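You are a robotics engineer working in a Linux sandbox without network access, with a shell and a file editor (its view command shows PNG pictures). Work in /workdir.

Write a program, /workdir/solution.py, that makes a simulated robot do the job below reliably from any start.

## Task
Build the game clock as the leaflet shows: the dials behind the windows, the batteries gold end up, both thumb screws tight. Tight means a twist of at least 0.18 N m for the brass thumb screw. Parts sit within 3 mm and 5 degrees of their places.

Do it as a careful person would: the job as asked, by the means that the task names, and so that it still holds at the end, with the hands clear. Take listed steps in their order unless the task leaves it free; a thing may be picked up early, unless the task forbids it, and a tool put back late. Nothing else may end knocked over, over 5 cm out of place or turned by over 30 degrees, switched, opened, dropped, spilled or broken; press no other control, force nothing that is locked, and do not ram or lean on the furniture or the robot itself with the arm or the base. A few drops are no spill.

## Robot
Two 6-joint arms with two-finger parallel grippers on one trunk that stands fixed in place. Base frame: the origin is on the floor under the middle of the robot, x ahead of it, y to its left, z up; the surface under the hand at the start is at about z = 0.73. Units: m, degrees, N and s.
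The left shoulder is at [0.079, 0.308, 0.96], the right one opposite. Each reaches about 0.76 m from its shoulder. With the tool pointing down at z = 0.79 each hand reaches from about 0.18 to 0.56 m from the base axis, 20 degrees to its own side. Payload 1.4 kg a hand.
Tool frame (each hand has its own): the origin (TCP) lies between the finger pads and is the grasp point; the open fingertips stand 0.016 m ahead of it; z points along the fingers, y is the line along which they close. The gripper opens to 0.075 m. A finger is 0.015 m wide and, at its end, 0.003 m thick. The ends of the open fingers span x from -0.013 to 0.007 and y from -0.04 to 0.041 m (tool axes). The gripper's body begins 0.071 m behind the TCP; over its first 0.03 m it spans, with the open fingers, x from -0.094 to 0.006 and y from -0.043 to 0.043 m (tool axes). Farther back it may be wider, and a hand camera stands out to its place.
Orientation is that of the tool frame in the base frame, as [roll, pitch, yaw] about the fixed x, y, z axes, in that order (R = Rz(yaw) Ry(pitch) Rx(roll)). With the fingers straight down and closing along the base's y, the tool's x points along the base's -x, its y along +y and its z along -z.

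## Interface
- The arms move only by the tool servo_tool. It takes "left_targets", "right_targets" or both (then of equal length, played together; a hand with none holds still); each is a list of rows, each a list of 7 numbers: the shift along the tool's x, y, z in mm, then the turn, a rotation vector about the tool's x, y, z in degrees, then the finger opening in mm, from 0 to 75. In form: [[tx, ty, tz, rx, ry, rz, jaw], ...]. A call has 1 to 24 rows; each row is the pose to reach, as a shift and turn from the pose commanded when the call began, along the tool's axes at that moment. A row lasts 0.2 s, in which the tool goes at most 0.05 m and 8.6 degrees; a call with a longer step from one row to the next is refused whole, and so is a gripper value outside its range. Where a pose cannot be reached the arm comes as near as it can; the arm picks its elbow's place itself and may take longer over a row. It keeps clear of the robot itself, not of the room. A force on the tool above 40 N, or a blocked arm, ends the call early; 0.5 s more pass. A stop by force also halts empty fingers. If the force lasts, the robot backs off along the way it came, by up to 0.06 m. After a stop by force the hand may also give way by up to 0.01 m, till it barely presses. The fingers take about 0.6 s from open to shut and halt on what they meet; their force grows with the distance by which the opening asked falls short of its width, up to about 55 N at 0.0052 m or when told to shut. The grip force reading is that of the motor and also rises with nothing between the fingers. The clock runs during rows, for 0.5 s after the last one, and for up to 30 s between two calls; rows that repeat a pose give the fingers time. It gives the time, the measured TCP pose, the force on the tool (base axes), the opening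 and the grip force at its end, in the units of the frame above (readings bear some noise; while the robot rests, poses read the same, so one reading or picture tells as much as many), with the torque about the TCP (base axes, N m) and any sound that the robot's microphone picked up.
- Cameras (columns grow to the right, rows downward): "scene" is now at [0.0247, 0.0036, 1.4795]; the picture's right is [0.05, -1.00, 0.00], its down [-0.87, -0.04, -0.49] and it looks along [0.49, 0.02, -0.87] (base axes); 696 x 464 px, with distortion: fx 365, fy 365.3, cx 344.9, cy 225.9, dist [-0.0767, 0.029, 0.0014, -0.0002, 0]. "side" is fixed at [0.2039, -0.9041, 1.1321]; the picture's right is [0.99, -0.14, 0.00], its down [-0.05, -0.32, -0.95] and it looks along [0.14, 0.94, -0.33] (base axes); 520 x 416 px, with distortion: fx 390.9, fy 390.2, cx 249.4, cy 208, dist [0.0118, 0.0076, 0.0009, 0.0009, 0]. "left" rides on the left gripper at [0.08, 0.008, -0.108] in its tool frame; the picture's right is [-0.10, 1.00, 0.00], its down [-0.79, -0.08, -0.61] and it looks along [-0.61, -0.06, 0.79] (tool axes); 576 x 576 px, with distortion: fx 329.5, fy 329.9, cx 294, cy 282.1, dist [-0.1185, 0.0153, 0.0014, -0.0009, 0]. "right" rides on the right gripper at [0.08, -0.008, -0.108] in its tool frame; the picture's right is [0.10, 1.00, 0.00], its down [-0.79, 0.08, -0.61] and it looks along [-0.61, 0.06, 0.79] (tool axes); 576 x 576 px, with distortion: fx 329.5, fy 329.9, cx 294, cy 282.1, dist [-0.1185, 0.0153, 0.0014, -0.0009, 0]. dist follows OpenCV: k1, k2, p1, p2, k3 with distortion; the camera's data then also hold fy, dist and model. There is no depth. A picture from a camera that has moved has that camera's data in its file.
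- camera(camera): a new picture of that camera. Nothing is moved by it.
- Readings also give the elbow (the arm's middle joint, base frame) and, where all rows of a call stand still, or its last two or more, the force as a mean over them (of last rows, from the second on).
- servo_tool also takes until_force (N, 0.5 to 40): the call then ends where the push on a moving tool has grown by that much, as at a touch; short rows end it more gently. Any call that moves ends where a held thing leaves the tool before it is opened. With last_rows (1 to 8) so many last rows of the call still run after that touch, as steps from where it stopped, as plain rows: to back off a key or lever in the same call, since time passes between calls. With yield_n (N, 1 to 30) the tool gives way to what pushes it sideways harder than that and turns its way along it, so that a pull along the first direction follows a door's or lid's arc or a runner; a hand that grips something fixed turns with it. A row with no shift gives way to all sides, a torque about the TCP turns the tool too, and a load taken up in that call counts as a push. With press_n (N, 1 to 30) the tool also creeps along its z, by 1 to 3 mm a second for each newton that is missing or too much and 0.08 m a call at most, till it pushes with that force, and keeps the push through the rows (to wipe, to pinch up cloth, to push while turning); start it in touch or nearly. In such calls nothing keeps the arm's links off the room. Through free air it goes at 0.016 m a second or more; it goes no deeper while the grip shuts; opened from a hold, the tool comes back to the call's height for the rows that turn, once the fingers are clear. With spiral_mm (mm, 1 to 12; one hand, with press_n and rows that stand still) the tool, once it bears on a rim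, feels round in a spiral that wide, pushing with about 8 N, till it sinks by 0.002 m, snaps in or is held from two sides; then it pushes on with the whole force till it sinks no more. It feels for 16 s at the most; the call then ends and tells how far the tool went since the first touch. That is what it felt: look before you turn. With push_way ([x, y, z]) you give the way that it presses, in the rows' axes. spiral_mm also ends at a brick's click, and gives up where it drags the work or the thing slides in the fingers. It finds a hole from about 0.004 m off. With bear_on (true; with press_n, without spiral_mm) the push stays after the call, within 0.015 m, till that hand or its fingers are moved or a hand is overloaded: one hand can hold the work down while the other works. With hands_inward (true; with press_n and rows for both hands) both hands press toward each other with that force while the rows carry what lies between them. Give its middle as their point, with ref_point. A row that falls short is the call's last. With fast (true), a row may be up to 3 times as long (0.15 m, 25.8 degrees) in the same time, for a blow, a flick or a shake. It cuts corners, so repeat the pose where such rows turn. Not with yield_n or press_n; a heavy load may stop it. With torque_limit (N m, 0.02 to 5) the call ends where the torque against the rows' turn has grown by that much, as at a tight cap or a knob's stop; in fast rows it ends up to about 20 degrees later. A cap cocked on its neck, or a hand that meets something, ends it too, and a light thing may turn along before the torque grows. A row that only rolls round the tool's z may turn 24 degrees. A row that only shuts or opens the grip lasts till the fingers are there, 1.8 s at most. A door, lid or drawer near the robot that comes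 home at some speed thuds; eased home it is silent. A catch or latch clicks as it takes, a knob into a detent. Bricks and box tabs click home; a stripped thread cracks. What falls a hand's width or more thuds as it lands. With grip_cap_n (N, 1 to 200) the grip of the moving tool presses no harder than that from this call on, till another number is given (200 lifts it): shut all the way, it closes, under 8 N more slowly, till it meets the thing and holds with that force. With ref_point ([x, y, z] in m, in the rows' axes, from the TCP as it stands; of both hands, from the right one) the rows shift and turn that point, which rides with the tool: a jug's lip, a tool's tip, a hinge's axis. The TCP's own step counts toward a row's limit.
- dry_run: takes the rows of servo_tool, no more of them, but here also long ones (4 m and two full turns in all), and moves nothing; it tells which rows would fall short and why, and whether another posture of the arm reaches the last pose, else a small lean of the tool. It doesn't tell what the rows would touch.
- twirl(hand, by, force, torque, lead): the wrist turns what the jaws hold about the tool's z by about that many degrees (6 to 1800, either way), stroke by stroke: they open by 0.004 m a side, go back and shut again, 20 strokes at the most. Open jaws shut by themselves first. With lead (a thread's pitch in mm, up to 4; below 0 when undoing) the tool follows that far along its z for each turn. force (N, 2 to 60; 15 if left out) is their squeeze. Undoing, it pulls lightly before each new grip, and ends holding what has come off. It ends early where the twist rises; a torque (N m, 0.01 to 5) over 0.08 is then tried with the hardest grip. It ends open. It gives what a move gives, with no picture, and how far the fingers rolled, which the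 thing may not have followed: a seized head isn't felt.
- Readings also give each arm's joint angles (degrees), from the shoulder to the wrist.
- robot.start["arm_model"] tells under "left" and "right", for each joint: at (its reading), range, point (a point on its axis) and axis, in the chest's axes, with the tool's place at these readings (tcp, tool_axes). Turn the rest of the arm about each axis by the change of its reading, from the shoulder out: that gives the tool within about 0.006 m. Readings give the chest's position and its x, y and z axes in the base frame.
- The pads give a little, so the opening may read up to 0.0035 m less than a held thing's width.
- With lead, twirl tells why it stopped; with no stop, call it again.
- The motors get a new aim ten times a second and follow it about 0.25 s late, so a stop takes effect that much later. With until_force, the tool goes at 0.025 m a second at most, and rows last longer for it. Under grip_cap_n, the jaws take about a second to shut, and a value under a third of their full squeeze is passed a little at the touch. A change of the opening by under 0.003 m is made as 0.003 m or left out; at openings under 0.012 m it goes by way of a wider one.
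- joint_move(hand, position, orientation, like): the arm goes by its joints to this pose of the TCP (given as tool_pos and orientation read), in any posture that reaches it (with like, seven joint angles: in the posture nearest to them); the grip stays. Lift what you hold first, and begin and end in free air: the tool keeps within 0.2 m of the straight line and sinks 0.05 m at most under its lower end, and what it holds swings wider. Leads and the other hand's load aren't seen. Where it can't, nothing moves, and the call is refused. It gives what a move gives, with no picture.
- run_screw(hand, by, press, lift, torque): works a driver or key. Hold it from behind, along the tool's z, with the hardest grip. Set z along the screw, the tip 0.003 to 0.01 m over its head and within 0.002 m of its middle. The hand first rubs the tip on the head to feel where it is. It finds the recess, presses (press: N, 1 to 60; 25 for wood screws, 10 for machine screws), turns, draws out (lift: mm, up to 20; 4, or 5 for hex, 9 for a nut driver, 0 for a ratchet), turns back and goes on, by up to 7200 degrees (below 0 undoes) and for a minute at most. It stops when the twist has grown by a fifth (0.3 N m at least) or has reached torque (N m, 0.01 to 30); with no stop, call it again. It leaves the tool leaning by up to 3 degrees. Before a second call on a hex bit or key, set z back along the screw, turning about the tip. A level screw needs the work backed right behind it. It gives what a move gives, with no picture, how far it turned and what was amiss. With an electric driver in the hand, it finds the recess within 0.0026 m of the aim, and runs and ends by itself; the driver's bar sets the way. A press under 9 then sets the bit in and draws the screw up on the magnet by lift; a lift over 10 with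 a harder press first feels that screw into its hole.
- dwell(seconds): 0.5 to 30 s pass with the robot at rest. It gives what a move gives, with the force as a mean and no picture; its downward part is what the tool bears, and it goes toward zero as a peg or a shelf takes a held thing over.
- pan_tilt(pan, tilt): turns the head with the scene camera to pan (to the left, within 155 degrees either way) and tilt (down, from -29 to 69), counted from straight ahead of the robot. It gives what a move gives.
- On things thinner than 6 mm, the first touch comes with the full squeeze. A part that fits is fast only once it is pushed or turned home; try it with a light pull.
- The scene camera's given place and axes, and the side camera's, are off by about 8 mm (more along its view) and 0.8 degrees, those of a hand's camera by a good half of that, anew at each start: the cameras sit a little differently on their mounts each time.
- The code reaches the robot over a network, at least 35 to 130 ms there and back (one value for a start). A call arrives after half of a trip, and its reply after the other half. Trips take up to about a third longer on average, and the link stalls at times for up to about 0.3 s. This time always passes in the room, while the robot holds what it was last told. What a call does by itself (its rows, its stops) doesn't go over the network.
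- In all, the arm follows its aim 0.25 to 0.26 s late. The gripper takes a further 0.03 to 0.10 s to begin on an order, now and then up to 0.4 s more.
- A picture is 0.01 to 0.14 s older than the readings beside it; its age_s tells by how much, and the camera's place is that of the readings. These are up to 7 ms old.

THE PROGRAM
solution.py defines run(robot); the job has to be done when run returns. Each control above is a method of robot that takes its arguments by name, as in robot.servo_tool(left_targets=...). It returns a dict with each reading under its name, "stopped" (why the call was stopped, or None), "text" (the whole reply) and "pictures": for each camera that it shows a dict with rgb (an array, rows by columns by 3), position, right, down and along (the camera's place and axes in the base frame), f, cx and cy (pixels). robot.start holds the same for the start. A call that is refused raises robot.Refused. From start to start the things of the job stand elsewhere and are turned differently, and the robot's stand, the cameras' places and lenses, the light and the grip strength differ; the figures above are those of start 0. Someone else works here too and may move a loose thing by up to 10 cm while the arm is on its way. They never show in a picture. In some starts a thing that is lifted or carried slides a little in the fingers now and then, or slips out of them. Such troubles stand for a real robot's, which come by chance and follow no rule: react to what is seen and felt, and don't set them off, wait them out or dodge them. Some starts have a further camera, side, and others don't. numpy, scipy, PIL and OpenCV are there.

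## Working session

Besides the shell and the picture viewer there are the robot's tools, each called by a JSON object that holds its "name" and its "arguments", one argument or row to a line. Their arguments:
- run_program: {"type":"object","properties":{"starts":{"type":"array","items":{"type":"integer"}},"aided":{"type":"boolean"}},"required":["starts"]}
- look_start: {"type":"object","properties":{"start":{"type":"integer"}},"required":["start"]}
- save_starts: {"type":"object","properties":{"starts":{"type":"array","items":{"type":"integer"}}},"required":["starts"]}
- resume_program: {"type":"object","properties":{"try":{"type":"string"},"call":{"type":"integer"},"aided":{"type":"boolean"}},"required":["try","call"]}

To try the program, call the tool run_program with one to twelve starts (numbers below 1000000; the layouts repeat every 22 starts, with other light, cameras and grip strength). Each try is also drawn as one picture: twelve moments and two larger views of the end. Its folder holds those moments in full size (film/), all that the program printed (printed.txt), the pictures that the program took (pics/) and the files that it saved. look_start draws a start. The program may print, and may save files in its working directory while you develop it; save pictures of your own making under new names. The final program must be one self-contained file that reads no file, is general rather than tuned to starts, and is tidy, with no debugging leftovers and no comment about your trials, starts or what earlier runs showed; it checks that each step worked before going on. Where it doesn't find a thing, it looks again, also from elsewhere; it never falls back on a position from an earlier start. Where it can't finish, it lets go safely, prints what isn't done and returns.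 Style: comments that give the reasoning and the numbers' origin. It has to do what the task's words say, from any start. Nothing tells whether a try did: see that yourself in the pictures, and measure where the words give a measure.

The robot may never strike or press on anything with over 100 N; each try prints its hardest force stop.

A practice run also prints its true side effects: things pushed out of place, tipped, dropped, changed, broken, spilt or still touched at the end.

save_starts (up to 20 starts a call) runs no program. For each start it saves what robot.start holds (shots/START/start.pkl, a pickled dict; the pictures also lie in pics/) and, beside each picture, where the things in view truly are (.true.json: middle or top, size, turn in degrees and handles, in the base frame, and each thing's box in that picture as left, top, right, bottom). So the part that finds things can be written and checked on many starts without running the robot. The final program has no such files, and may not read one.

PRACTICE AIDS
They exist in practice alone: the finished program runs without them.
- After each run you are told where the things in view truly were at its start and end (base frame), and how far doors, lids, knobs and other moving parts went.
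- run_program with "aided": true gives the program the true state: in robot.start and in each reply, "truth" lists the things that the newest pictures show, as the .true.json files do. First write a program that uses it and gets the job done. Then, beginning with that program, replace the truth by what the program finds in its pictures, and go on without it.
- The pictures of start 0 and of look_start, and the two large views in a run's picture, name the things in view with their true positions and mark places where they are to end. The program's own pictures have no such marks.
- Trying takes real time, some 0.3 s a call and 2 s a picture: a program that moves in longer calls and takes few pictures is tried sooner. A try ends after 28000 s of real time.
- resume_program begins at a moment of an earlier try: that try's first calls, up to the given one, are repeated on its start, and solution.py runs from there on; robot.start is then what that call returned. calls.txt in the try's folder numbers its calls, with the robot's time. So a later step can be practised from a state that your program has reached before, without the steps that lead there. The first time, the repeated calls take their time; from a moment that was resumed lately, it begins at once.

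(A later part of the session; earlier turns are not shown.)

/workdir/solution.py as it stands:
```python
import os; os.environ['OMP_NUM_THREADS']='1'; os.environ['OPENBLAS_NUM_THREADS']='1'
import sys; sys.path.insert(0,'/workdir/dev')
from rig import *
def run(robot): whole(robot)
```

View /workdir/v/a.png

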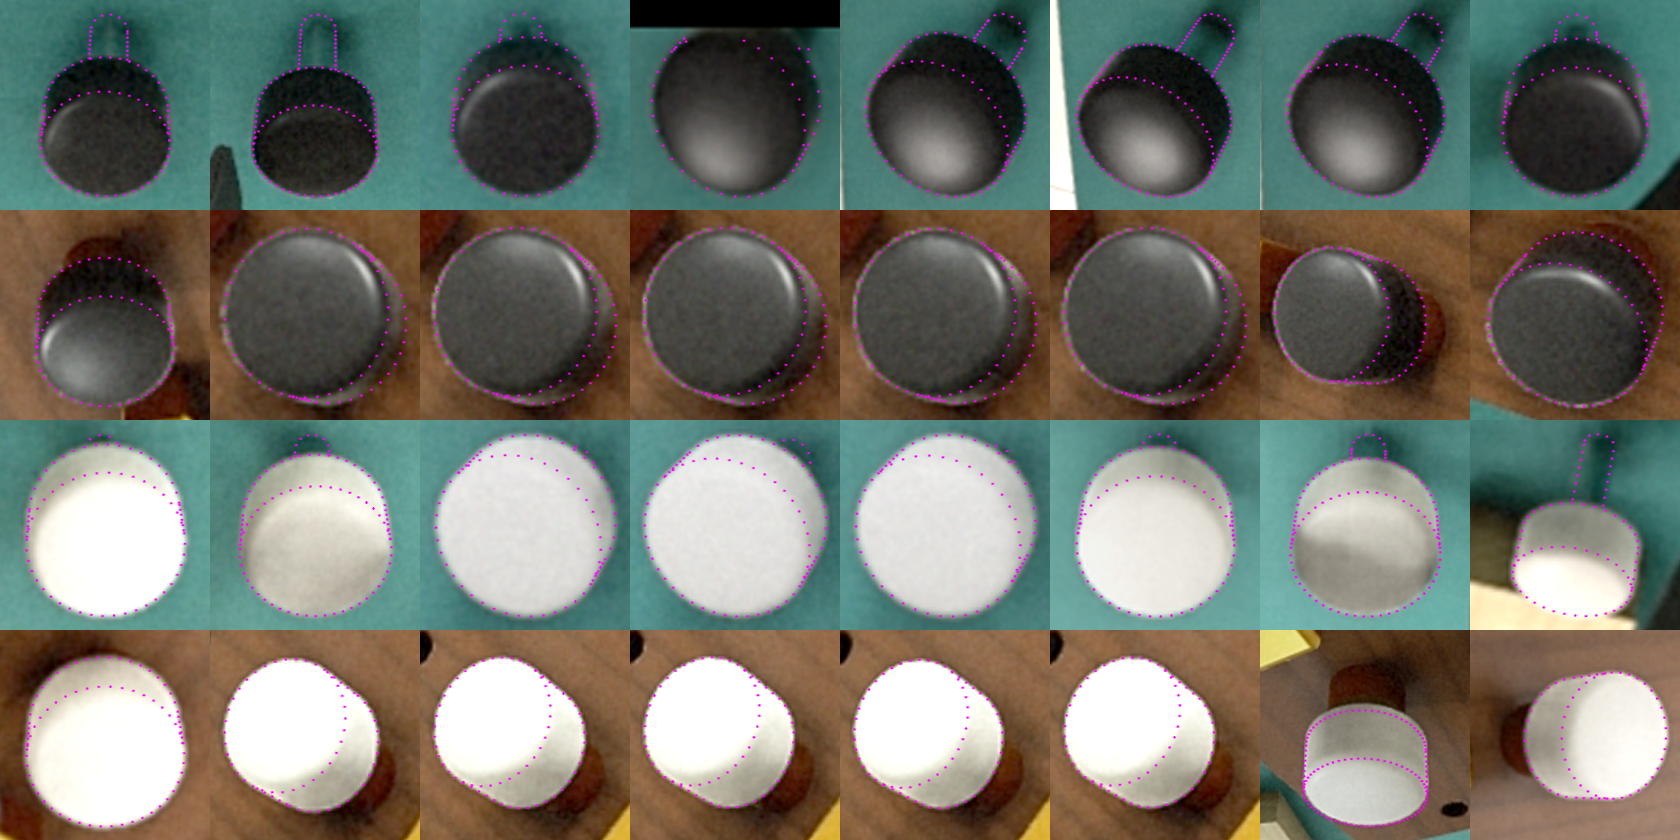

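```bash
cd /workdir; ls; wc -l src/*.py; cat build.py
```

```text
build.py
dev
pics
runs
shots
solution.py
src
start0
v
    35 src/00_head.py
    75 src/10_geometry.py
    56 src/20_kinematics.py
   128 src/30_shapes.py
   100 src/35_parts.py
   293 src/40_vision.py
   115 src/45_arm.py
   385 src/50_world.py
    52 src/55_ground.py
   282 src/60_motion.py
   101 src/65_looking.py
    95 src/70_grips.py
   271 src/75_planning.py
   297 src/80_handling.py
   287 src/85_job.py
  2572 total
import glob,sys,re
final=len(sys.argv)>1 and sys.argv[1]=='final'
parts=[]
for f in sorted(glob.glob('/workdir/src/*.py')):
    s=open(f).read()
    if final: s=''.join(l for l in s.splitlines(True) if not l.rstrip().endswith('# DEV'))
    parts.append(s.strip('\n')+'\n')
s=re.sub(r'\n{4,}','\n\n\n','\n\n'.join(parts))
if final: open('/workdir/solution.py','w').write(s)
else: open('/workdir/dev/sol.py','w').write(s)
```

```bash
cd /workdir; cat src/00_head.py src/10_geometry.py src/20_kinematics.py src/30_shapes.py
```

```text
"""Build the game clock with two soft arms and their hand cameras.

The arms' readings are degrees off and their joints stick, so nothing is done blind:

* every part has a solid model that is fitted to the edges in the hand cameras' pictures;
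* one Kalman filter holds the poses of all parts together with the errors of both arms;
* grips and paths are searched against those models;
* a part is put into its hole by light, measured pecks, and is looked at afterwards.

Lengths are in metres and angles in radians, except in the part drawings (mm).
"""
import cv2
import numpy as np
from scipy.spatial.transform import Rotation

MM = 1e-3
DEG = np.pi / 180
TABLE = 0.73  # height of the table top, as the task gives it
X, Y, Z = np.eye(3)


def say(*a):  # DEV
    print(*[np.round(x / np.repeat((MM, DEG), 3), 1).tolist() if getattr(x, 'shape', 0) == (6,) else x for x in a])  # DEV


class Trouble(Exception):
    """A step did not work; the caller looks again, at this thing above all, and tries anew."""

    def __init__(self, message, thing=None):
        super().__init__(message)
        self.thing = thing


class Stopped(Trouble):
    """A move ended early."""
# ------------------------------------------------------------------------------- geometry
# A pose is a 4 x 4 matrix; a small motion is (shift, rotation vector). Most take stacks.

def turn(vector):
    vector = np.asarray(vector, float)
    return Rotation.from_rotvec(vector.reshape(-1, 3)).as_matrix().reshape(vector.shape + (3,))


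def about(axis, angle):
    return turn(np.multiply.outer(angle, axis))


def pose(R=np.eye(3), p=(0, 0, 0)):
    T = np.zeros(np.broadcast_shapes(np.shape(R)[:-2], np.shape(p)[:-1]) + (4, 4))
    T[..., :3, :3], T[..., :3, 3], T[..., 3, 3] = R, p, 1
    return T


def shifted(T, shift):
    return pose(T[..., :3, :3], T[..., :3, 3] + shift)


def inv(T):
    R = np.swapaxes(T[..., :3, :3], -1, -2)
    return pose(R, -(R @ T[..., :3, 3:])[..., 0])


def apply(T, points):
    """Points (n, 3) under one pose or under each of a stack; one point (3,) likewise."""
    points = np.asarray(points, float)
    if points.ndim == 1:
        return T[..., :3, :3] @ points + T[..., :3, 3]
    return points @ np.swapaxes(T[..., :3, :3], -1, -2) + T[..., None, :3, 3]


def nudge(motion):
    return pose(turn(motion[..., 3:]), motion[..., :3])


def gap(A, B):
    """The motion in A's axes that leads from A to B."""
    D = inv(A) @ B
    return np.concatenate([D[..., :3, 3], Rotation.from_matrix(D[..., :3, :3]).as_rotvec()], -1)


def adjoint(T):
    """Carries a small motion from the axes of T into those of its parent."""
    R = T[:3, :3]
    return np.block([[R, np.cross(T[:3, 3], R.T).T], [np.zeros((3, 3)), R]])


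def norm(v):
    return np.sqrt(np.sum(np.square(v), -1))


def unit(v):
    return v / (norm(v)[..., None] + 1e-12)


def angle_between(a, b):
    return np.arctan2(norm(np.cross(a, b)), np.sum(np.multiply(a, b), -1))


def swing(a, b):
    """The least rotation that takes direction a to direction b."""
    return about(unit(np.cross(a, b)), angle_between(a, b))


def spread(shift, rotation):
    """Covariance of a small motion from standard deviations in mm and degrees."""
    return np.diag(np.r_[np.broadcast_to(shift, 3) * MM, np.broadcast_to(rotation, 3) * DEG] ** 2)


def grid(*axes):
    return np.stack(np.meshgrid(*axes, indexing="ij"), -1).reshape(-1, len(axes))
# ----------------------------------------------------------------------------- kinematics
# The chain of robot.start["arm_model"], restated with zero angles where the upper arm stands
# upright, the forearm level and the fingers point down.

UPPER_ARM, FOREARM, WRIST_DROP = 0.264, np.array([0.245, 0, 0.06]), 0.074
JOINTS = (((0, 0, 0), Z), ((0.02, 0, 0), Y), (UPPER_ARM * Z, Y), (FOREARM, Y),
          (-WRIST_DROP * Z, X), ((0, 0, 0), Z))
FLANGE = pose(np.diag([-1.0, 1, -1]), (-0.044, 0, -0.1663))
LOW = np.array([-148, -88, -88, -178, -88, -118]) * DEG
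HIGH = np.array([173, 118, 85, -2, 88, 118]) * DEG


def chain(base, q):
    """The frames of the six joints and of the tool, for joint angles (..., 6)."""
    frames = [base]
    for j, (offset, axis) in enumerate(JOINTS):
        frames.append(frames[-1] @ pose(about(axis, q[..., j]), offset))
    return frames[1:] + [frames[-1] @ FLANGE]


def solve(base, tool):
    """Joint angles (elbow up) for tool poses; NaN where the arm is too short."""
    wrist = inv(base) @ tool @ inv(FLANGE)
    p = wrist[..., :3, 3]
    q1 = np.arctan2(p[..., 1], p[..., 0])
    R = about(Z, -q1) @ wrist[..., :3, :3]
    pitch = np.arctan2(R[..., 0, 2], R[..., 2, 2])
    out = np.hypot(p[..., 0], p[..., 1]) - JOINTS[1][0][0] + WRIST_DROP * np.sin(pitch)
    up = p[..., 2] + WRIST_DROP * np.cos(pitch)
    fore = norm(FOREARM)
    cosine = (out ** 2 + up ** 2 - UPPER_ARM ** 2 - fore ** 2) / (2 * UPPER_ARM * fore)
    bend = np.arccos(np.where(np.abs(cosine) <= 1, cosine, np.nan))
    q2 = np.arctan2(out, up) - np.arctan2(fore * np.sin(bend), UPPER_ARM + fore * np.cos(bend))
    q3 = bend - np.arctan2(FOREARM[0], FOREARM[2])
    return np.stack([q1, q2, q3, pitch - q2 - q3, -np.arcsin(np.clip(R[..., 1, 2], -1, 1)),
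                     np.arctan2(R[..., 1, 0], R[..., 1, 1])], -1)


def jacobian(frames):
    """Motion of the tool per joint, as (velocity of the base origin, spin) in base axes."""
    axes = np.stack([F[..., :3, :3] @ axis for F, (_, axis) in zip(frames, JOINTS)], -2)
    points = np.stack([F[..., :3, 3] for F in frames[:6]], -2)
    return np.swapaxes(np.concatenate([np.cross(points, axes), axes], -1), -1, -2)


def levers(frames, point, force):
    """The torque on each joint of a force that acts at a point."""
    return np.einsum("...ij,...i->...j", jacobian(frames),
                     np.concatenate([np.broadcast_to(force, point.shape), np.cross(point, force)], -1))


def room(q):
    """How far the joints are from their limits; the elbow's limit is the stretched arm."""
    stretch = q[..., 2] + np.arctan2(FOREARM[0], FOREARM[2])
    least = np.minimum(np.minimum(q - LOW, HIGH - q).min(-1), stretch - 12 * DEG)
    return np.nan_to_num(least, nan=-1.0)
# --------------------------------------------------------------------------------- shapes

# Colours as a white-balanced hand camera shows them when the table's green reads 85.
PAINT = {"table": (37, 85, 85), "wood": (72, 40, 23), "pine": (170, 155, 120),
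         "brass": (125, 98, 18), "orange": (145, 58, 17), "red": (135, 30, 30),
         "blue": (9, 29, 80), "dark": (24, 25, 28), "white": (178, 180, 180),
         "hole": (5, 5, 5), "steel": (45, 62, 62), "thread": (140, 140, 135), "slot": (95, 80, 60),
         "glass": (120, 135, 140), "bezel": (70, 80, 15)}
COLOURS = list(PAINT)
UNSEEN = len(COLOURS)  # the label of pixels that tell nothing


def box(colour, x, y, z, solid=True):
    span = np.sort([x, y, z], 1) * MM
    return span.mean(1), np.diff(span)[:, 0] / 2, (0, 1, 2), False, COLOURS.index(colour), solid


def rod(colour, radius, span, at=(0, 0), axis=2, solid=True):
    """A cylinder along z or y. Its numbers are kept in an order that puts the axis last."""
    return (np.r_[at, np.mean(span)] * MM, np.array([radius, radius, np.ptp(span) / 2]) * MM,
            (0, 1, 2) if axis == 2 else (0, 2, 1), True, COLOURS.index(colour), solid)


def disc(colour, radius, level, at=(0, 0), axis=2):
    """A hole or a ring, drawn as a film on the face that lies at this level."""
    return rod(colour, radius, (level - 0.1, level + 0.1), at, axis, solid=False)


class Shape:
    """A union of boxes and cylinders."""

    def __init__(self, pieces):
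        self.centre, self.half, self.order, self.round, self.colour, self.solid = map(
            np.array, zip(*pieces))
        self.back = np.argsort(self.order, 1)
        every = np.arange(len(pieces))
        self.corners = np.stack([self.place(every, c) for c in grid(*[(-1, 1)] * 3)], 1)
        self.low, self.high = self.corners.min((0, 1)), self.corners.max((0, 1))
        self.middle, self.radius = (self.low + self.high) / 2, norm(self.high - self.low) / 2
        self.skin, self.normal, self.tint, self.area = self.surface(self.radius / 9)
        self.body = self.surface(max(self.radius / 7, 3 * MM), rims=True)[0]

    def place(self, piece, u):
        """Points of pieces, from coordinates that run from -1 to 1 across each."""
        return np.take_along_axis(self.centre[piece] + self.half[piece] * u, self.back[piece], -1)

    def surface(self, step, rims=False):
        """Points on the outside, with their normals, colours and the area each stands for."""
        piece, spots, normals, areas = [], [], [], []
        for i, half in enumerate(self.half):
            counts = np.maximum(np.round(2 * half / step), 1).astype(int)
            ticks = [np.linspace(-1, 1, n + 1) if rims else (np.arange(n) + 0.5) * 2 / n - 1
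                     for n in counts]
            cell = 2 * half / counts
            faces = []
            for k in (2,) if self.round[i] else range(3):
                for side in (-1, 1):
                    u = grid(*ticks[:k], [side], *ticks[k + 1:])
                    u = u[norm(u[:, :2]) <= 1] if self.round[i] else u
                    faces.append((u, np.eye(3)[k] * side + 0 * u, cell.prod() / cell[k]))
            if self.round[i]:
                n = max(8, 3 * counts[0])
                a, z = grid(np.arange(n) * 2 * np.pi / n, ticks[2]).T
                u = np.c_[np.cos(a), np.sin(a), z]
                faces.append((u, u * (1, 1, 0), 2 * np.pi * half[0] / n * cell[2]))
            for u, normal, area in faces:
                piece += [i] * len(u)
                areas += [area] * len(u)
                spots.append(u)
                normals.append(normal[:, self.back[i]])
        piece, normals = np.array(piece), np.vstack(normals)
        points = self.place(piece, np.vstack(spots))
        outside = self.distances(points + normals * 0.02 * MM).min(-1) > 0
        outside &= self.solid[piece] | (not rims)
        return points[outside], normals[outside], self.colour[piece][outside], np.array(areas)[outside]

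    def distances(self, points, pieces=slice(None)):
        """Signed distance of points from each piece (a lower bound near its edges)."""
        half, rods = self.half[pieces], self.round[pieces]
        d = np.abs(points[..., self.order[pieces]] - self.centre[pieces])
        d[..., rods, 0] = d[..., rods, 1] = np.hypot(d[..., rods, 0], d[..., rods, 1])
        d -= half
        d[..., rods, 1] = -1
        return norm(np.maximum(d, 0)) + np.minimum(d.max(-1), 0)

    def distance(self, points):
        batches = np.array_split(points, len(points) // 4000 + 1)
        return np.concatenate([self.distances(batch, self.solid).min(-1) for batch in batches])

    def cast(self, eye, rays):
        """Where rays first meet the shape: their length, the colour and the kind of face."""
        start = (eye[self.order] - self.centre).astype(np.float32)
        way = rays.astype(np.float32)[:, self.order] + np.float32(1e-9)
        middle, across = -start / way, self.half.astype(np.float32) / np.abs(way)
        near, far = middle - across, middle + across
        r = self.round
        a = np.sum(way[:, r, :2] ** 2, -1)
        middle = -np.sum(way[:, r, :2] * start[r, :2], -1) / a
        miss = (way[:, r, 0] * start[r, 1] - way[:, r, 1] * start[r, 0]) ** 2 / a
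        across = np.sqrt(np.maximum(self.half[r, 0] ** 2 - miss, 0) / a)
        near[:, r, :2], far[:, r, :2] = (middle - across)[..., None], (middle + across)[..., None]
        length = near.max(-1)
        length[(length >= far.min(-1)) | (length <= 0)] = np.inf
        every, first = np.arange(len(rays)), length.argmin(1)
        return length[every, first], self.colour[first], self.order[first, near[every, first].argmax(-1)]

    def edges(self, eye, step):
        """Points along all edges and outlines: their piece, place in it and direction."""
        piece, spots, ways = [], [], []
        for i, half in enumerate(self.half):
            ticks = [(np.arange(n) + 0.5) * 2 / max(n, 1) - 1
                     for n in np.round(2 * half / step).astype(int)]
            if self.round[i]:
                n = max(10, int(2 * np.pi * half[0] / step))
                a, z = grid(np.arange(n) * 2 * np.pi / n, (-1, 1)).T
                rims = np.c_[np.cos(a), np.sin(a), z], np.c_[-np.sin(a), np.cos(a), 0 * z]
                x, y, _ = eye[self.order[i]] - self.centre[i]
                graze = np.arccos(min(1, half[0] / np.hypot(x, y)))
                a, z = grid(np.arctan2(y, x) + np.array([-graze, graze]), ticks[2]).T
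                lines = [rims, (np.c_[np.cos(a), np.sin(a), z], Z)]
            else:
                lines = [(grid(*[ticks[k] if j == k else (-1, 1) for j in range(3)]), np.eye(3)[k])
                         for k in range(3)]
            for u, way in lines:
                piece += [i] * len(u)
                spots.append(u)
                ways.append((way + 0 * u)[:, self.back[i]])
        return np.array(piece), np.vstack(spots), np.vstack(ways)
```

```bash
cd /workdir; cat src/35_parts.py src/40_vision.py
```

```text
# ---------------------------------------------------------------------------------- parts
# Drawings in mm, measured in close pictures. Each part stands upright on z = 0, with x along
# it; windows and dials face -y.

def both(make):
    return make(-1) + make(1)


def plunger(colour):
    return [rod(colour, 11.9, (28, 40)), rod("steel", 3.7, (0, 28))]


def windows():
    return both(lambda s: [rod("bezel", 30.5, (-37, -36), (s * 43, 48.2), 1),
                           disc("steel", 27.6, -37, (s * 43, 48.2), 1)])


def fittings(level):
    """Handle, bushes and screw holes on the top's face, which lies at this level."""
    return [box("brass", (-16.5, 16.5), (-6.5, 6.5), (level, level + 16.6))] + both(
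        lambda s: [rod("brass", 8.1, (level, level + 8.3), (s * 43, 0)),
                   disc("hole", 4, level + 8.3, (s * 43, 0)), disc("hole", 3.6, level, (s * 95, 0))])


DRAWINGS = {
    "case": [box("wood", (-82, 82), (-36, -30), (2, 104)), box("wood", (-82, 82), (30, 36), (2, 104)),
             box("dark", (-82, 82), (-30, 30), (2.5, 16)), box("dark", (-82, 82), (5.5, 30), (16, 74)),
             box("dark", (-10.4, 10.4), (-26, 5.5), (16, 74)), box("dark", (-6, 6), (-26, 30), (74, 92)),
             rod("steel", 1.7, (92, 102))] + windows()
    + both(lambda s: [box("wood", (s * 82, s * 108), (-36, 36), (2, 104)),
                      box("dark", (s * 75.6, s * 82), (-26, 5.5), (16, 74)),
                      box("dark", (-6, 6), (s * 7, s * 9.3), (92, 96.5)),
                      disc("brass", 5.7, 104, (s * 95, 0)), disc("hole", 2.7, 104.1, (s * 95, 0)),
                      disc("hole", 7.3, 74, (s * 43, 19.3))]),
    "closed case": [box("wood", (-108, 108), (-36, 36), (2, 110.4))] + windows() + fittings(110.4),
    "pane": [box("glass", (-81, 81), (-1.5, 1.5), (0, 86))],
    "movement": [box("dark", (-32, 32), (-14.6, 14.8), (0, 64)),
                 box("white", (-32, 32), (-14.8, -14.6), (0, 64)), box("red", (-6.9, 6.9), (5, 14.8), (64, 76))],
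    "battery": [rod("blue", 6.8, (0, 34.7)), rod("brass", 6.8, (34.7, 48.7)), rod("white", 2.6, (48.7, 50))],
    "rocker": [box("orange", (-55, 55), (-6.1, 6.1), (0, 8)), disc("hole", 2.2, 8), disc("hole", 2.2, 0)],
    "top": [box("wood", (-108, 108), (-36, 36), (6, 12.4))] + fittings(12.4)
    + both(lambda s: [box("wood", (s * 72, s * 80), (-28, 28), (0, 6))]),
    "black plunger": plunger("dark"),
    "white plunger": plunger("white"),
    "screw": [rod("brass", 11.8, (21, 31)), rod("brass", 6.7, (16, 21)), rod("thread", 2.4, (0, 16))],
    "holder": [box("pine", (-80, 80), (-25, 25), (0, 22))],
    "rocker rest": [box("pine", (-50, 50), (-20, 20), (0, 2))]
    + both(lambda s: [box("pine", (s * 36, s * 44), (-20, 20), (2, 12))]),
    "pane holder": [box("pine", (-95, 95), (-25, 25), (0, 20)),
                    box("slot", (-82, 82), (-2, 2), (19.9, 20.1), solid=False)],
}
SHAPES = {kind: Shape(pieces) for kind, pieces in DRAWINGS.items()}
ROUND = ("battery", "black plunger", "white plunger", "screw")
HALF_TURN = pose(about(Z, np.pi))

# The colour by which each kind is first noticed, large and sure kinds before small ones.
SIGNS = {"wood": ("case", "closed case", "top"), "pine": ("pane holder", "holder", "rocker rest"),
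         "red": ("movement",), "orange": ("rocker",), "blue": ("battery",), "brass": ("screw", "battery"),
         "white": ("white plunger",), "dark": ("black plunger",)}

# How things can lie: turned about their x and y by so many degrees. A screw or a plunger on
# its side leans on its head's rim and on its tip.
LIES = {"movement": ((0, 0), (90, 0), (-90, 0), (0, 90), (0, -90)),
        "battery": ((0, 0), (90, 0)), "rocker": ((0, 0), (90, 0)),
        "black plunger": ((0, 0), (74, 0), (180, 0)), "white plunger": ((0, 0), (74, 0), (180, 0)),
        "screw": ((66, 0), (90, 0), (180, 0))}


def alike(kind, T):
    """The poses in which a part at T is just the same."""
    if kind in ROUND:
        # Counted from the one whose y is level, the line along which a lying part is gripped.
        level = T @ pose(about(Z, np.arctan2(T[2, 1], T[2, 0]) * (abs(T[2, 2]) < 0.999)))
        return level @ pose(about(Z, np.arange(24) * 15 * DEG))
    if kind == "rocker":
        over = pose(about(X, np.pi), 8 * MM * Z)
        return T @ np.array([np.eye(4), HALF_TURN, over, HALF_TURN @ over])
    return T @ np.array([np.eye(4), HALF_TURN][:1 + (kind in ("pane", "top"))])


def like(kind, T, wanted):
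    """Of the poses that are like T, the one that is turned most nearly as the wanted one."""
    if kind in ROUND:
        return pose(swing(wanted[:3, 2], T[:3, 2]) @ wanted[:3, :3], T[:3, 3])
    poses = alike(kind, T)
    return poses[norm(gap(poses, wanted)[:, 3:]).argmin()]


def resting(kind, lie):
    """The pose of a part that lies so on z = 0, with its middle over the origin."""
    shape, R = SHAPES[kind], about(Y, lie[1] * DEG) @ about(X, lie[0] * DEG)
    lowest = (shape.body @ R[2]).min() if any(lie) else 0
    return pose(R, -(R @ shape.middle) * (1, 1, 0) - lowest * Z)


RESTING = {kind: [resting(kind, lie) for lie in LIES.get(kind, [(0, 0)])] for kind in SHAPES}

# The least and the most that a blob of such a colour covers (square mm).
SIZES = {"wood": (3000, 90000), "pine": (1200, 50000), "red": (40, 900), "orange": (300, 4000),
         "blue": (30, 1800), "brass": (120, 1600), "white": (180, 1800), "dark": (180, 1800)}
# --------------------------------------------------------------------------------- vision

# Edges are sought in these mixtures of R, G and B; brightness counts little, since shadows
# change it too.
MIX = np.array([[1, -0.5, -0.5], [0, 0.87, -0.87], [0.2, 0.2, 0.2]], np.float32)
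PAINT_MIX = np.array(list(PAINT.values())) @ MIX.T

# Typical looks of each colour in light, in shade and (brass) when it mirrors the table:
# log(R / G), log(B / G) and log(G / the table's G), each channel raised by 8 against noise.
LOOKS = {"table": ((-0.75, 0, 0), (-0.5, 0, 0.3), (-0.75, -0.03, -0.7), (-0.38, 0, 0.3)),
         "wood": ((0.5, -0.5, -0.6), (0.33, -0.3, -0.3), (0.5, -0.35, -1.3), (0.25, -0.3, -1.0)),
         "pine": ((0.08, -0.25, 0.6), (0.05, -0.35, -0.1), (0.05, -0.18, 0.7)),
         "brass": ((0.25, -1.2, 0.2), (0.2, -0.7, 0.5), (0.1, -1.2, -0.6), (-0.25, -0.9, -0.8)),
         "orange": ((0.75, -1.0, -0.2), (0.62, -0.55, 0.1)),
         "red": ((1.25, -0.05, -0.7), (0.8, 0, -0.2)),
         "blue": ((-0.8, 0.8, -0.8), (-0.6, 0.5, -1.1)),
         "dark": ((0, 0.05, -0.9), (0, 0, -1.7), (-0.25, 0, -1.3), (-0.05, 0.03, -0.25)),
         "white": ((0, 0, 0.8), (-0.08, 0, 0.45))}


def colour_table():
    """The nearest look for each cell of a grid over the three logarithms (16 steps a unit)."""
    looks = np.array(sum(LOOKS.values(), ()))
    names = np.array([COLOURS.index(name) for name in LOOKS for _ in LOOKS[name]], np.uint8)
    ticks = np.arange(-40, 40) / 16
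    return np.array([names[norm((grid([red], ticks, ticks)[:, None] - looks) * (1, 1, 0.3)).argmin(1)]
                     for red in ticks]).reshape(80, 80, 80)


def agreement():
    """What a label (column) says for a surface of a colour (row): 1 for it, below 0 against."""
    table = np.full((len(COLOURS), UNSEEN + 1), -1.0, np.float32)
    table[:, COLOURS.index("table")], table[:, UNSEEN] = -1.5, 0
    np.fill_diagonal(table, 1)
    for colour, label, value in (("wood", "dark", 0), ("wood", "orange", 0.3), ("wood", "pine", -0.3),
                                 ("pine", "white", 0.3), ("white", "pine", 0), ("orange", "wood", 0), ("orange", "brass", 0.3),
                                 ("brass", "wood", 0), ("brass", "pine", 0), ("brass", "dark", 0),
                                 ("blue", "dark", 0), ("dark", "wood", -0.3), ("dark", "table", -0.5),
                                 ("hole", "dark", 1), ("hole", "wood", 0), ("thread", "white", 2),
                                 ("thread", "dark", 1), ("thread", "pine", 1), ("thread", "brass", 0)):
        table[COLOURS.index(colour), COLOURS.index(label)] = value
    table[[COLOURS.index(colour) for colour in ("steel", "glass", "slot", "bezel")]] = 0
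    return table


LABELS, AGREE = colour_table(), agreement()


class Lens:
    def __init__(self, picture):
        self.f = np.array([picture["f"], picture["fy"]])
        self.centre = np.array([picture["cx"], picture["cy"]])
        self.dist = np.array(picture["dist"], float)
        self.size = np.array(picture["rgb"].shape[1::-1])

    def project(self, points):
        """Pixels of points in the camera's axes; those behind it land far outside."""
        depth = np.maximum(points[..., 2], 5 * MM)
        x, y = points[..., 0] / depth, points[..., 1] / depth
        k1, k2, p1, p2, k3 = self.dist
        r = np.minimum(x * x + y * y, 4)
        gain = 1 + r * (k1 + r * (k2 + r * k3))
        seen = np.stack([x * gain + 2 * p1 * x * y + p2 * (r + 2 * x * x),
                         y * gain + 2 * p2 * x * y + p1 * (r + 2 * y * y)], -1)
        return np.where(depth[..., None] > 5 * MM, np.clip(seen, -3, 3), -3) * self.f + self.centre

    def rays(self, pixels):
        K = np.array([[self.f[0], 0, self.centre[0]], [0, self.f[1], self.centre[1]], Z])
        flat = cv2.undistortPointsIter(np.asarray(pixels, float).reshape(-1, 1, 2), K, self.dist,
                                       None, None, (cv2.TERM_CRITERIA_COUNT, 15, 0))
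        return np.c_[flat[:, 0], np.ones(len(flat))]


def lookup(image, pixels):
    """An image's values at pixels; its border stands for everything outside."""
    u = np.clip(pixels[..., 0] + 0.5, 0, image.shape[1] - 1).astype(int)
    v = np.clip(pixels[..., 1] + 0.5, 0, image.shape[0] - 1).astype(int)
    return image[v, u]


def cast(scene, rays):
    """Casts camera rays at (shape, pose) pairs; what they miss is taken for table."""
    depth, colour, face = np.full(len(rays), 9.0), np.zeros(len(rays), int), np.zeros(len(rays), int)
    ways = unit(rays)
    for shape, T in scene:
        middle = apply(T, shape.middle)
        near = np.flatnonzero(norm(middle - ways * (ways @ middle)[:, None]) < shape.radius)
        if len(near):
            found = shape.cast(inv(T)[:3, 3], rays[near] @ T[:3, :3])
            first = found[0] < depth[near]
            depth[near[first]], colour[near[first]], face[near[first]] = (a[first] for a in found)
    return depth, colour, face


class View:
    """One picture, with its colours sorted out and the robot's own hand masked."""

    def __init__(self, picture, lens, exposure):
        self.lens = lens
        rgb = cv2.GaussianBlur(picture["rgb"].astype(np.float32), (0, 0), 0.7)
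        # The grey gripper body fills the bottom middle of every picture: the white reference.
        height, width = rgb.shape[:2]
        grey = rgb[-height // 10:, 2 * width // 5:3 * width // 5].mean((0, 1))
        rgb *= grey[1] / grey
        log = np.log(rgb + 8)
        red, blue = log[..., 0] - log[..., 1], log[..., 2] - log[..., 1]
        teal = rgb[::4, ::4, 1][(red[::4, ::4] < -0.45) & (np.abs(blue[::4, ::4]) < 0.2)]
        self.exposure = float(np.median(teal)) if len(teal) > 800 else exposure
        self.features = rgb @ MIX.T * np.float32(PAINT["table"][1] / self.exposure)
        cells = (np.clip(a * 16 + 40.5, 0, 79).astype(np.uint8)
                 for a in (red, blue, log[..., 1] - np.float32(np.log(self.exposure + 8))))
        self.light = cv2.dilate(self.features[..., 2], np.ones((5, 5)))
        self.colours = LABELS[tuple(cells)]
        self.labels = self.colours

    def hide(self, mask):
        self.labels = np.where(mask, np.uint8(UNSEEN), self.colours)

    def marks(self, shape, T, others):
        """The edges of a shape at pose T that should show, among the other things.

        Returns points on them, the direction across each and the step of colour that way. A
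        crease within one colour has a step of unknown sign, and so has mirroring steel.
        """
        pixel = norm(apply(T, shape.middle)) / self.lens.f[0]
        piece, spot, way = shape.edges(inv(T)[:3, 3], pixel * np.clip(shape.radius / pixel / 25, 3, 8))
        points = shape.place(piece, spot)
        seen = apply(T, points)
        keep = np.flatnonzero(lookup(self.labels, self.lens.project(seen)) != UNSEEN)
        seen = seen[keep]
        across = unit(np.cross(seen, way[keep] @ T[:3, :3].T))
        ray, aside = seen / seen[:, 2:], across * 1.3 / self.lens.f[0]
        found = cast([(shape, T)] + others, np.vstack([ray, ray - aside, ray + aside]))
        depth, colour, face = (a.reshape(3, -1) for a in found)
        plain = colour[1] == colour[2]
        shows = ~plain | (face[1] != face[2]) | (np.abs(depth[1] - depth[2]) > 8 * MM)
        shows &= depth[0] > seen[:, 2] - 0.6 * MM
        step = PAINT_MIX[colour[2]] - PAINT_MIX[colour[1]] * ~plain[:, None]
        plain |= (colour[1:] == COLOURS.index("steel")).any(0)
        keep = keep[shows]
        self.dev = piece[keep], spot[keep]  # DEV
        return points[keep], across[shows] @ T[:3, :3], step[shows], plain[shows]

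    def slopes(self, T, points, across):
        """Where marks fall, their normals there, and how far a small motion moves them."""
        seen = apply(T, points)
        pixels = self.lens.project(seen)
        by_axis = (self.lens.project(seen[:, None] + T[:3, :3].T * 1e-5) - pixels[:, None]) / 1e-5
        along = np.einsum("nk,nkp->np", np.cross(across, seen @ T[:3, :3]), by_axis)
        normals = unit(along[:, ::-1] * (1, -1))
        normals *= np.sign(np.einsum("nk,nkp,np->n", across, by_axis, normals))[:, None]
        slope = np.einsum("nkp,np->nk", by_axis, normals)
        return pixels, normals, np.c_[slope, np.cross(points, slope)]

    def crossings(self, pixels, normals, step, plain, reach):
        """Edges of the right colour step along each normal: offsets and strengths (0 to 1)."""
        offsets = np.arange(-reach - 1.5, reach + 1.6, 0.5)
        profile = 0
        for aside in (-1.2, 0, 1.2):
            at = (pixels + aside * normals[:, ::-1] * (1, -1))[:, None] + offsets[:, None] * normals[:, None]
            profile = profile + cv2.remap(self.features, at.astype(np.float32), None, cv2.INTER_LINEAR,
                                          borderMode=cv2.BORDER_REPLICATE) / 3
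        rise = np.einsum("nsk,nk->ns", profile[:, 4:] - profile[:, :-4], unit(step))
        rise[plain] = np.abs(rise[plain])
        before, here, after = rise[:, :-2], rise[:, 1:-1], rise[:, 2:]
        # Steps under 2 are grain; a third of the expected step counts in full.
        full = np.clip(norm(step) / 3, 6, 18)[:, None]
        strength = np.clip((here - 2) / full, 0, 1) * (here >= before) * (here > after)
        fine = 0.25 * np.clip((before - after) / np.minimum(before - 2 * here + after, -1e-6), -1, 1)
        return offsets[3:-3] + fine, strength

    def search(self, T, marks, prior, rng):
        """The motion within the prior that lays the most marks on edges (cross-entropy search)."""
        points, across, step, plain = (m[::len(m) // 200 + 1] for m in marks)
        pixels, normals, J = self.slopes(T, points, across)
        doubt = np.sqrt(np.einsum("ni,ij,nj->n", J, prior, J).mean())
        if doubt < 0.6:
            return np.zeros(6)
        reach = int(min(3.5 * doubt + 2, 45))
        strength = self.crossings(pixels, normals, step, plain, reach)[1] * np.where(plain, 0.4, 1)[:, None]
        root = np.linalg.cholesky(prior)
        J, mean, scatter = J @ root, np.zeros(6), np.eye(6) * 1.5
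        for _ in range(6):
            blur = max(0.35 * np.sqrt(np.einsum("ni,ij,nj->n", J, scatter, J).mean()), 0.7)
            bell = np.exp(-0.5 * (np.arange(-int(6 * blur), int(6 * blur) + 1) / (2 * blur)) ** 2)
            near = np.minimum(cv2.filter2D(strength, -1, bell[None], borderType=cv2.BORDER_CONSTANT), 1)
            tries = np.vstack([mean, rng.multivariate_normal(mean, scatter, 400)])
            column = np.clip((tries @ J.T + reach) * 2 + 0.5, 0, near.shape[1] - 1).astype(int)
            score = 60 * near[np.arange(len(J)), column].mean(1) - 0.5 * norm(tries) ** 2
            best = tries[np.argsort(-score)[:24]]
            mean, scatter = best[:8].mean(0), np.cov(best.T) + 0.05 * scatter
        return root @ mean

    def align(self, marker, T, prior, rng):
        """Fits a pose near T (with this covariance) to the edges that marker(pose) names.

        Returns the motion from T, the edges' information on it (matrix, vector) and the share
        of the clear edges that were found; None if too little of the thing shows.
        """
        marks = marker(T)
        if len(marks[0]) < 10:
            return None
        motion = self.search(T, marks, prior, rng)
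        if motion.any():
            marks = marker(T @ nudge(motion))
        points, across, step, plain = marks
        # An edge has to show if its colours differ well, unless it lies in deep shade.
        lit = lookup(self.light, self.lens.project(apply(T @ nudge(motion), points))) > 17
        clear = ~plain & (norm(step) > 25) & lit
        if clear.sum() < 8:
            return None
        stiffness = np.linalg.inv(prior)
        for reach, soft in ((4, 1.5), (3, 1.0), (2, 0.7), (2, 0.5), (2, 0.5)):
            pixels, normals, J = self.slopes(T @ nudge(motion), points, across)
            offsets, strength = self.crossings(pixels, normals, step, plain, reach)
            pick = np.arange(len(J)), (strength * np.exp(-(offsets / reach) ** 2)).argmax(1)
            offsets, strength = offsets[pick], strength[pick]
            # A mark is good to 0.7 px. Beyond 60 marks, more of them share the same errors.
            weight = strength * np.where(plain, 0.4, 1) / (1 + (offsets / soft) ** 2)
            weight /= 0.7 ** 2 * max(1, weight.sum() / 60)
            matrix = J.T @ (J * weight[:, None])
            vector = J.T @ (weight * offsets) + matrix @ motion
            motion = np.linalg.solve(matrix + stiffness, vector)
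        self.fit = pixels, normals, offsets, strength, marks  # DEV
        # A long thing that has slid along itself misses only its ends, so the direction in
        # which the fewest edges are found counts as much as all the others.
        found = (strength > 0.3) & (np.abs(offsets) < 1.2) & clear
        A, B = (normals[m].T @ normals[m] + 1.5 * np.eye(2) for m in (clear, found))
        return motion, matrix, vector, (found.sum() / clear.sum() + np.linalg.eigvals(np.linalg.solve(A, B)).real.min()) / 2

    def match(self, shape, T, labels):
        """The area (px) of a shape at poses T whose colours agree with the labels, less that
        of the colours that don't. Only faces turned away are taken as hidden."""
        seen = apply(T, shape.skin)
        facing = np.maximum(-np.sum(seen * (shape.normal @ np.swapaxes(T[..., :3, :3], -1, -2)), -1), 0)
        area = shape.area * facing * self.lens.f.prod() / norm(seen) ** 3
        return np.sum(area * AGREE[shape.tint, lookup(labels, self.lens.project(seen))], -1)

    def outline(self, shape, T, margin):
        """A mask of all that a shape covers, grown by a margin (px)."""
        mask = np.zeros(self.labels.shape, np.uint8)
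        seen = apply(T, shape.body)
        if seen[:, 2].max() > 0.02:
            hull = cv2.convexHull(self.lens.project(seen[seen[:, 2] > 0.02]).round().astype(np.int32))
            cv2.fillConvexPoly(mask, hull, 1)
            cv2.polylines(mask, [hull], True, 1, 2 * margin + 1)
        return mask > 0

    def check(self, shape, T, others):
        """Compares the picture's colours with a shape at pose T.

        Returns how well they agree on its visible part (up to 1), how much of its main colour
        lies unexplained just outside it (as a share of that part), and that part's share.
        """
        pixels = self.lens.project(apply(T, shape.body))
        low, high = np.clip([pixels.min(0), pixels.max(0)], -0.3 * self.lens.size, 1.3 * self.lens.size)
        step = max((high - low).max() / 44, 0.7)
        ticks = [np.arange(a - 5 * step, b + 5 * step, step) for a, b in zip(low, high)]
        pixels = grid(*ticks)
        rays, label = self.lens.rays(pixels), lookup(self.labels, pixels)
        (depth, colour, _), behind = cast([(shape, T)], rays), cast(others, rays)[0]
        covers = (depth < 9).reshape(len(ticks[0]), -1).astype(np.uint8)
        shows = (depth < behind + MM) & (depth < 9) & (label != UNSEEN)
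        telling = shows & AGREE[colour].any(1)
        if not telling.any():
            return 1, 0, shows.sum() / (covers.sum() + 1)
        fringe = (cv2.dilate(covers, np.ones((11, 11))) > cv2.dilate(covers, np.ones((3, 3)))).ravel()
        spill = fringe & (behind >= 9) & (label == shape.colour[0])
        return AGREE[colour, label][telling].mean(), spill.sum() / telling.sum(), shows.sum() / covers.sum()

    def guess(self, kind, rest, colour, blob, labels, camera, rng):
        """The places and turns on the table at which a kind, lying so, best explains a blob:
        (score, pose) of the best, and of the best that is turned clearly otherwise."""
        shape, sign = SHAPES[kind], COLOURS.index(colour)
        key = apply(rest, shape.skin[shape.tint == sign].mean(0))
        way = camera[:3, :3] @ self.lens.rays(blob.mean(0))[0]
        spot = camera[:3, 3] + way * (TABLE + key[2] - camera[2, 3]) / min(way[2], -0.05)
        size = np.r_[[0.25 * shape.skin[shape.tint == sign].std(0).max() + MM] * 2, 0.2]
        # Each eighth of a turn has its own search, so that no direction is lost early.
        sectors = 1 if kind in ROUND and abs(rest[2, 2]) > 0.99 else 8
        best = np.c_[np.tile(spot[:2], (sectors, 1)), np.arange(sectors) * np.pi / 4]
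        for shrink in (1.8, 1.2, 0.7, 0.4, 0.2):
            tries = best[:, None] + rng.normal(0, size * shrink, (len(best), 14, 3)) * (np.arange(14) > 0)[:, None]
            poses = pose(about(Z, tries[..., 2]), tries * (1, 1, 0) + TABLE * Z) @ shifted(rest, -key * (1, 1, 0))
            score = self.match(shape, inv(camera) @ poses, labels)
            pick = np.arange(len(best)), score.argmax(1)
            best, poses, score = tries[pick], poses[pick], score[pick]
            if shrink == 1.2:
                best = best[np.argsort(-score)[:4]]
        first = score.argmax()
        period = 1 if kind in ROUND + ("movement", "case", "closed case") else 2
        turned = np.flatnonzero(np.cos(period * (best[:, 2] - best[first, 2])) < 0.8)
        return [(score[i], poses[i]) for i in [first, *turned[np.argsort(-score[turned])[:1]]]]
```

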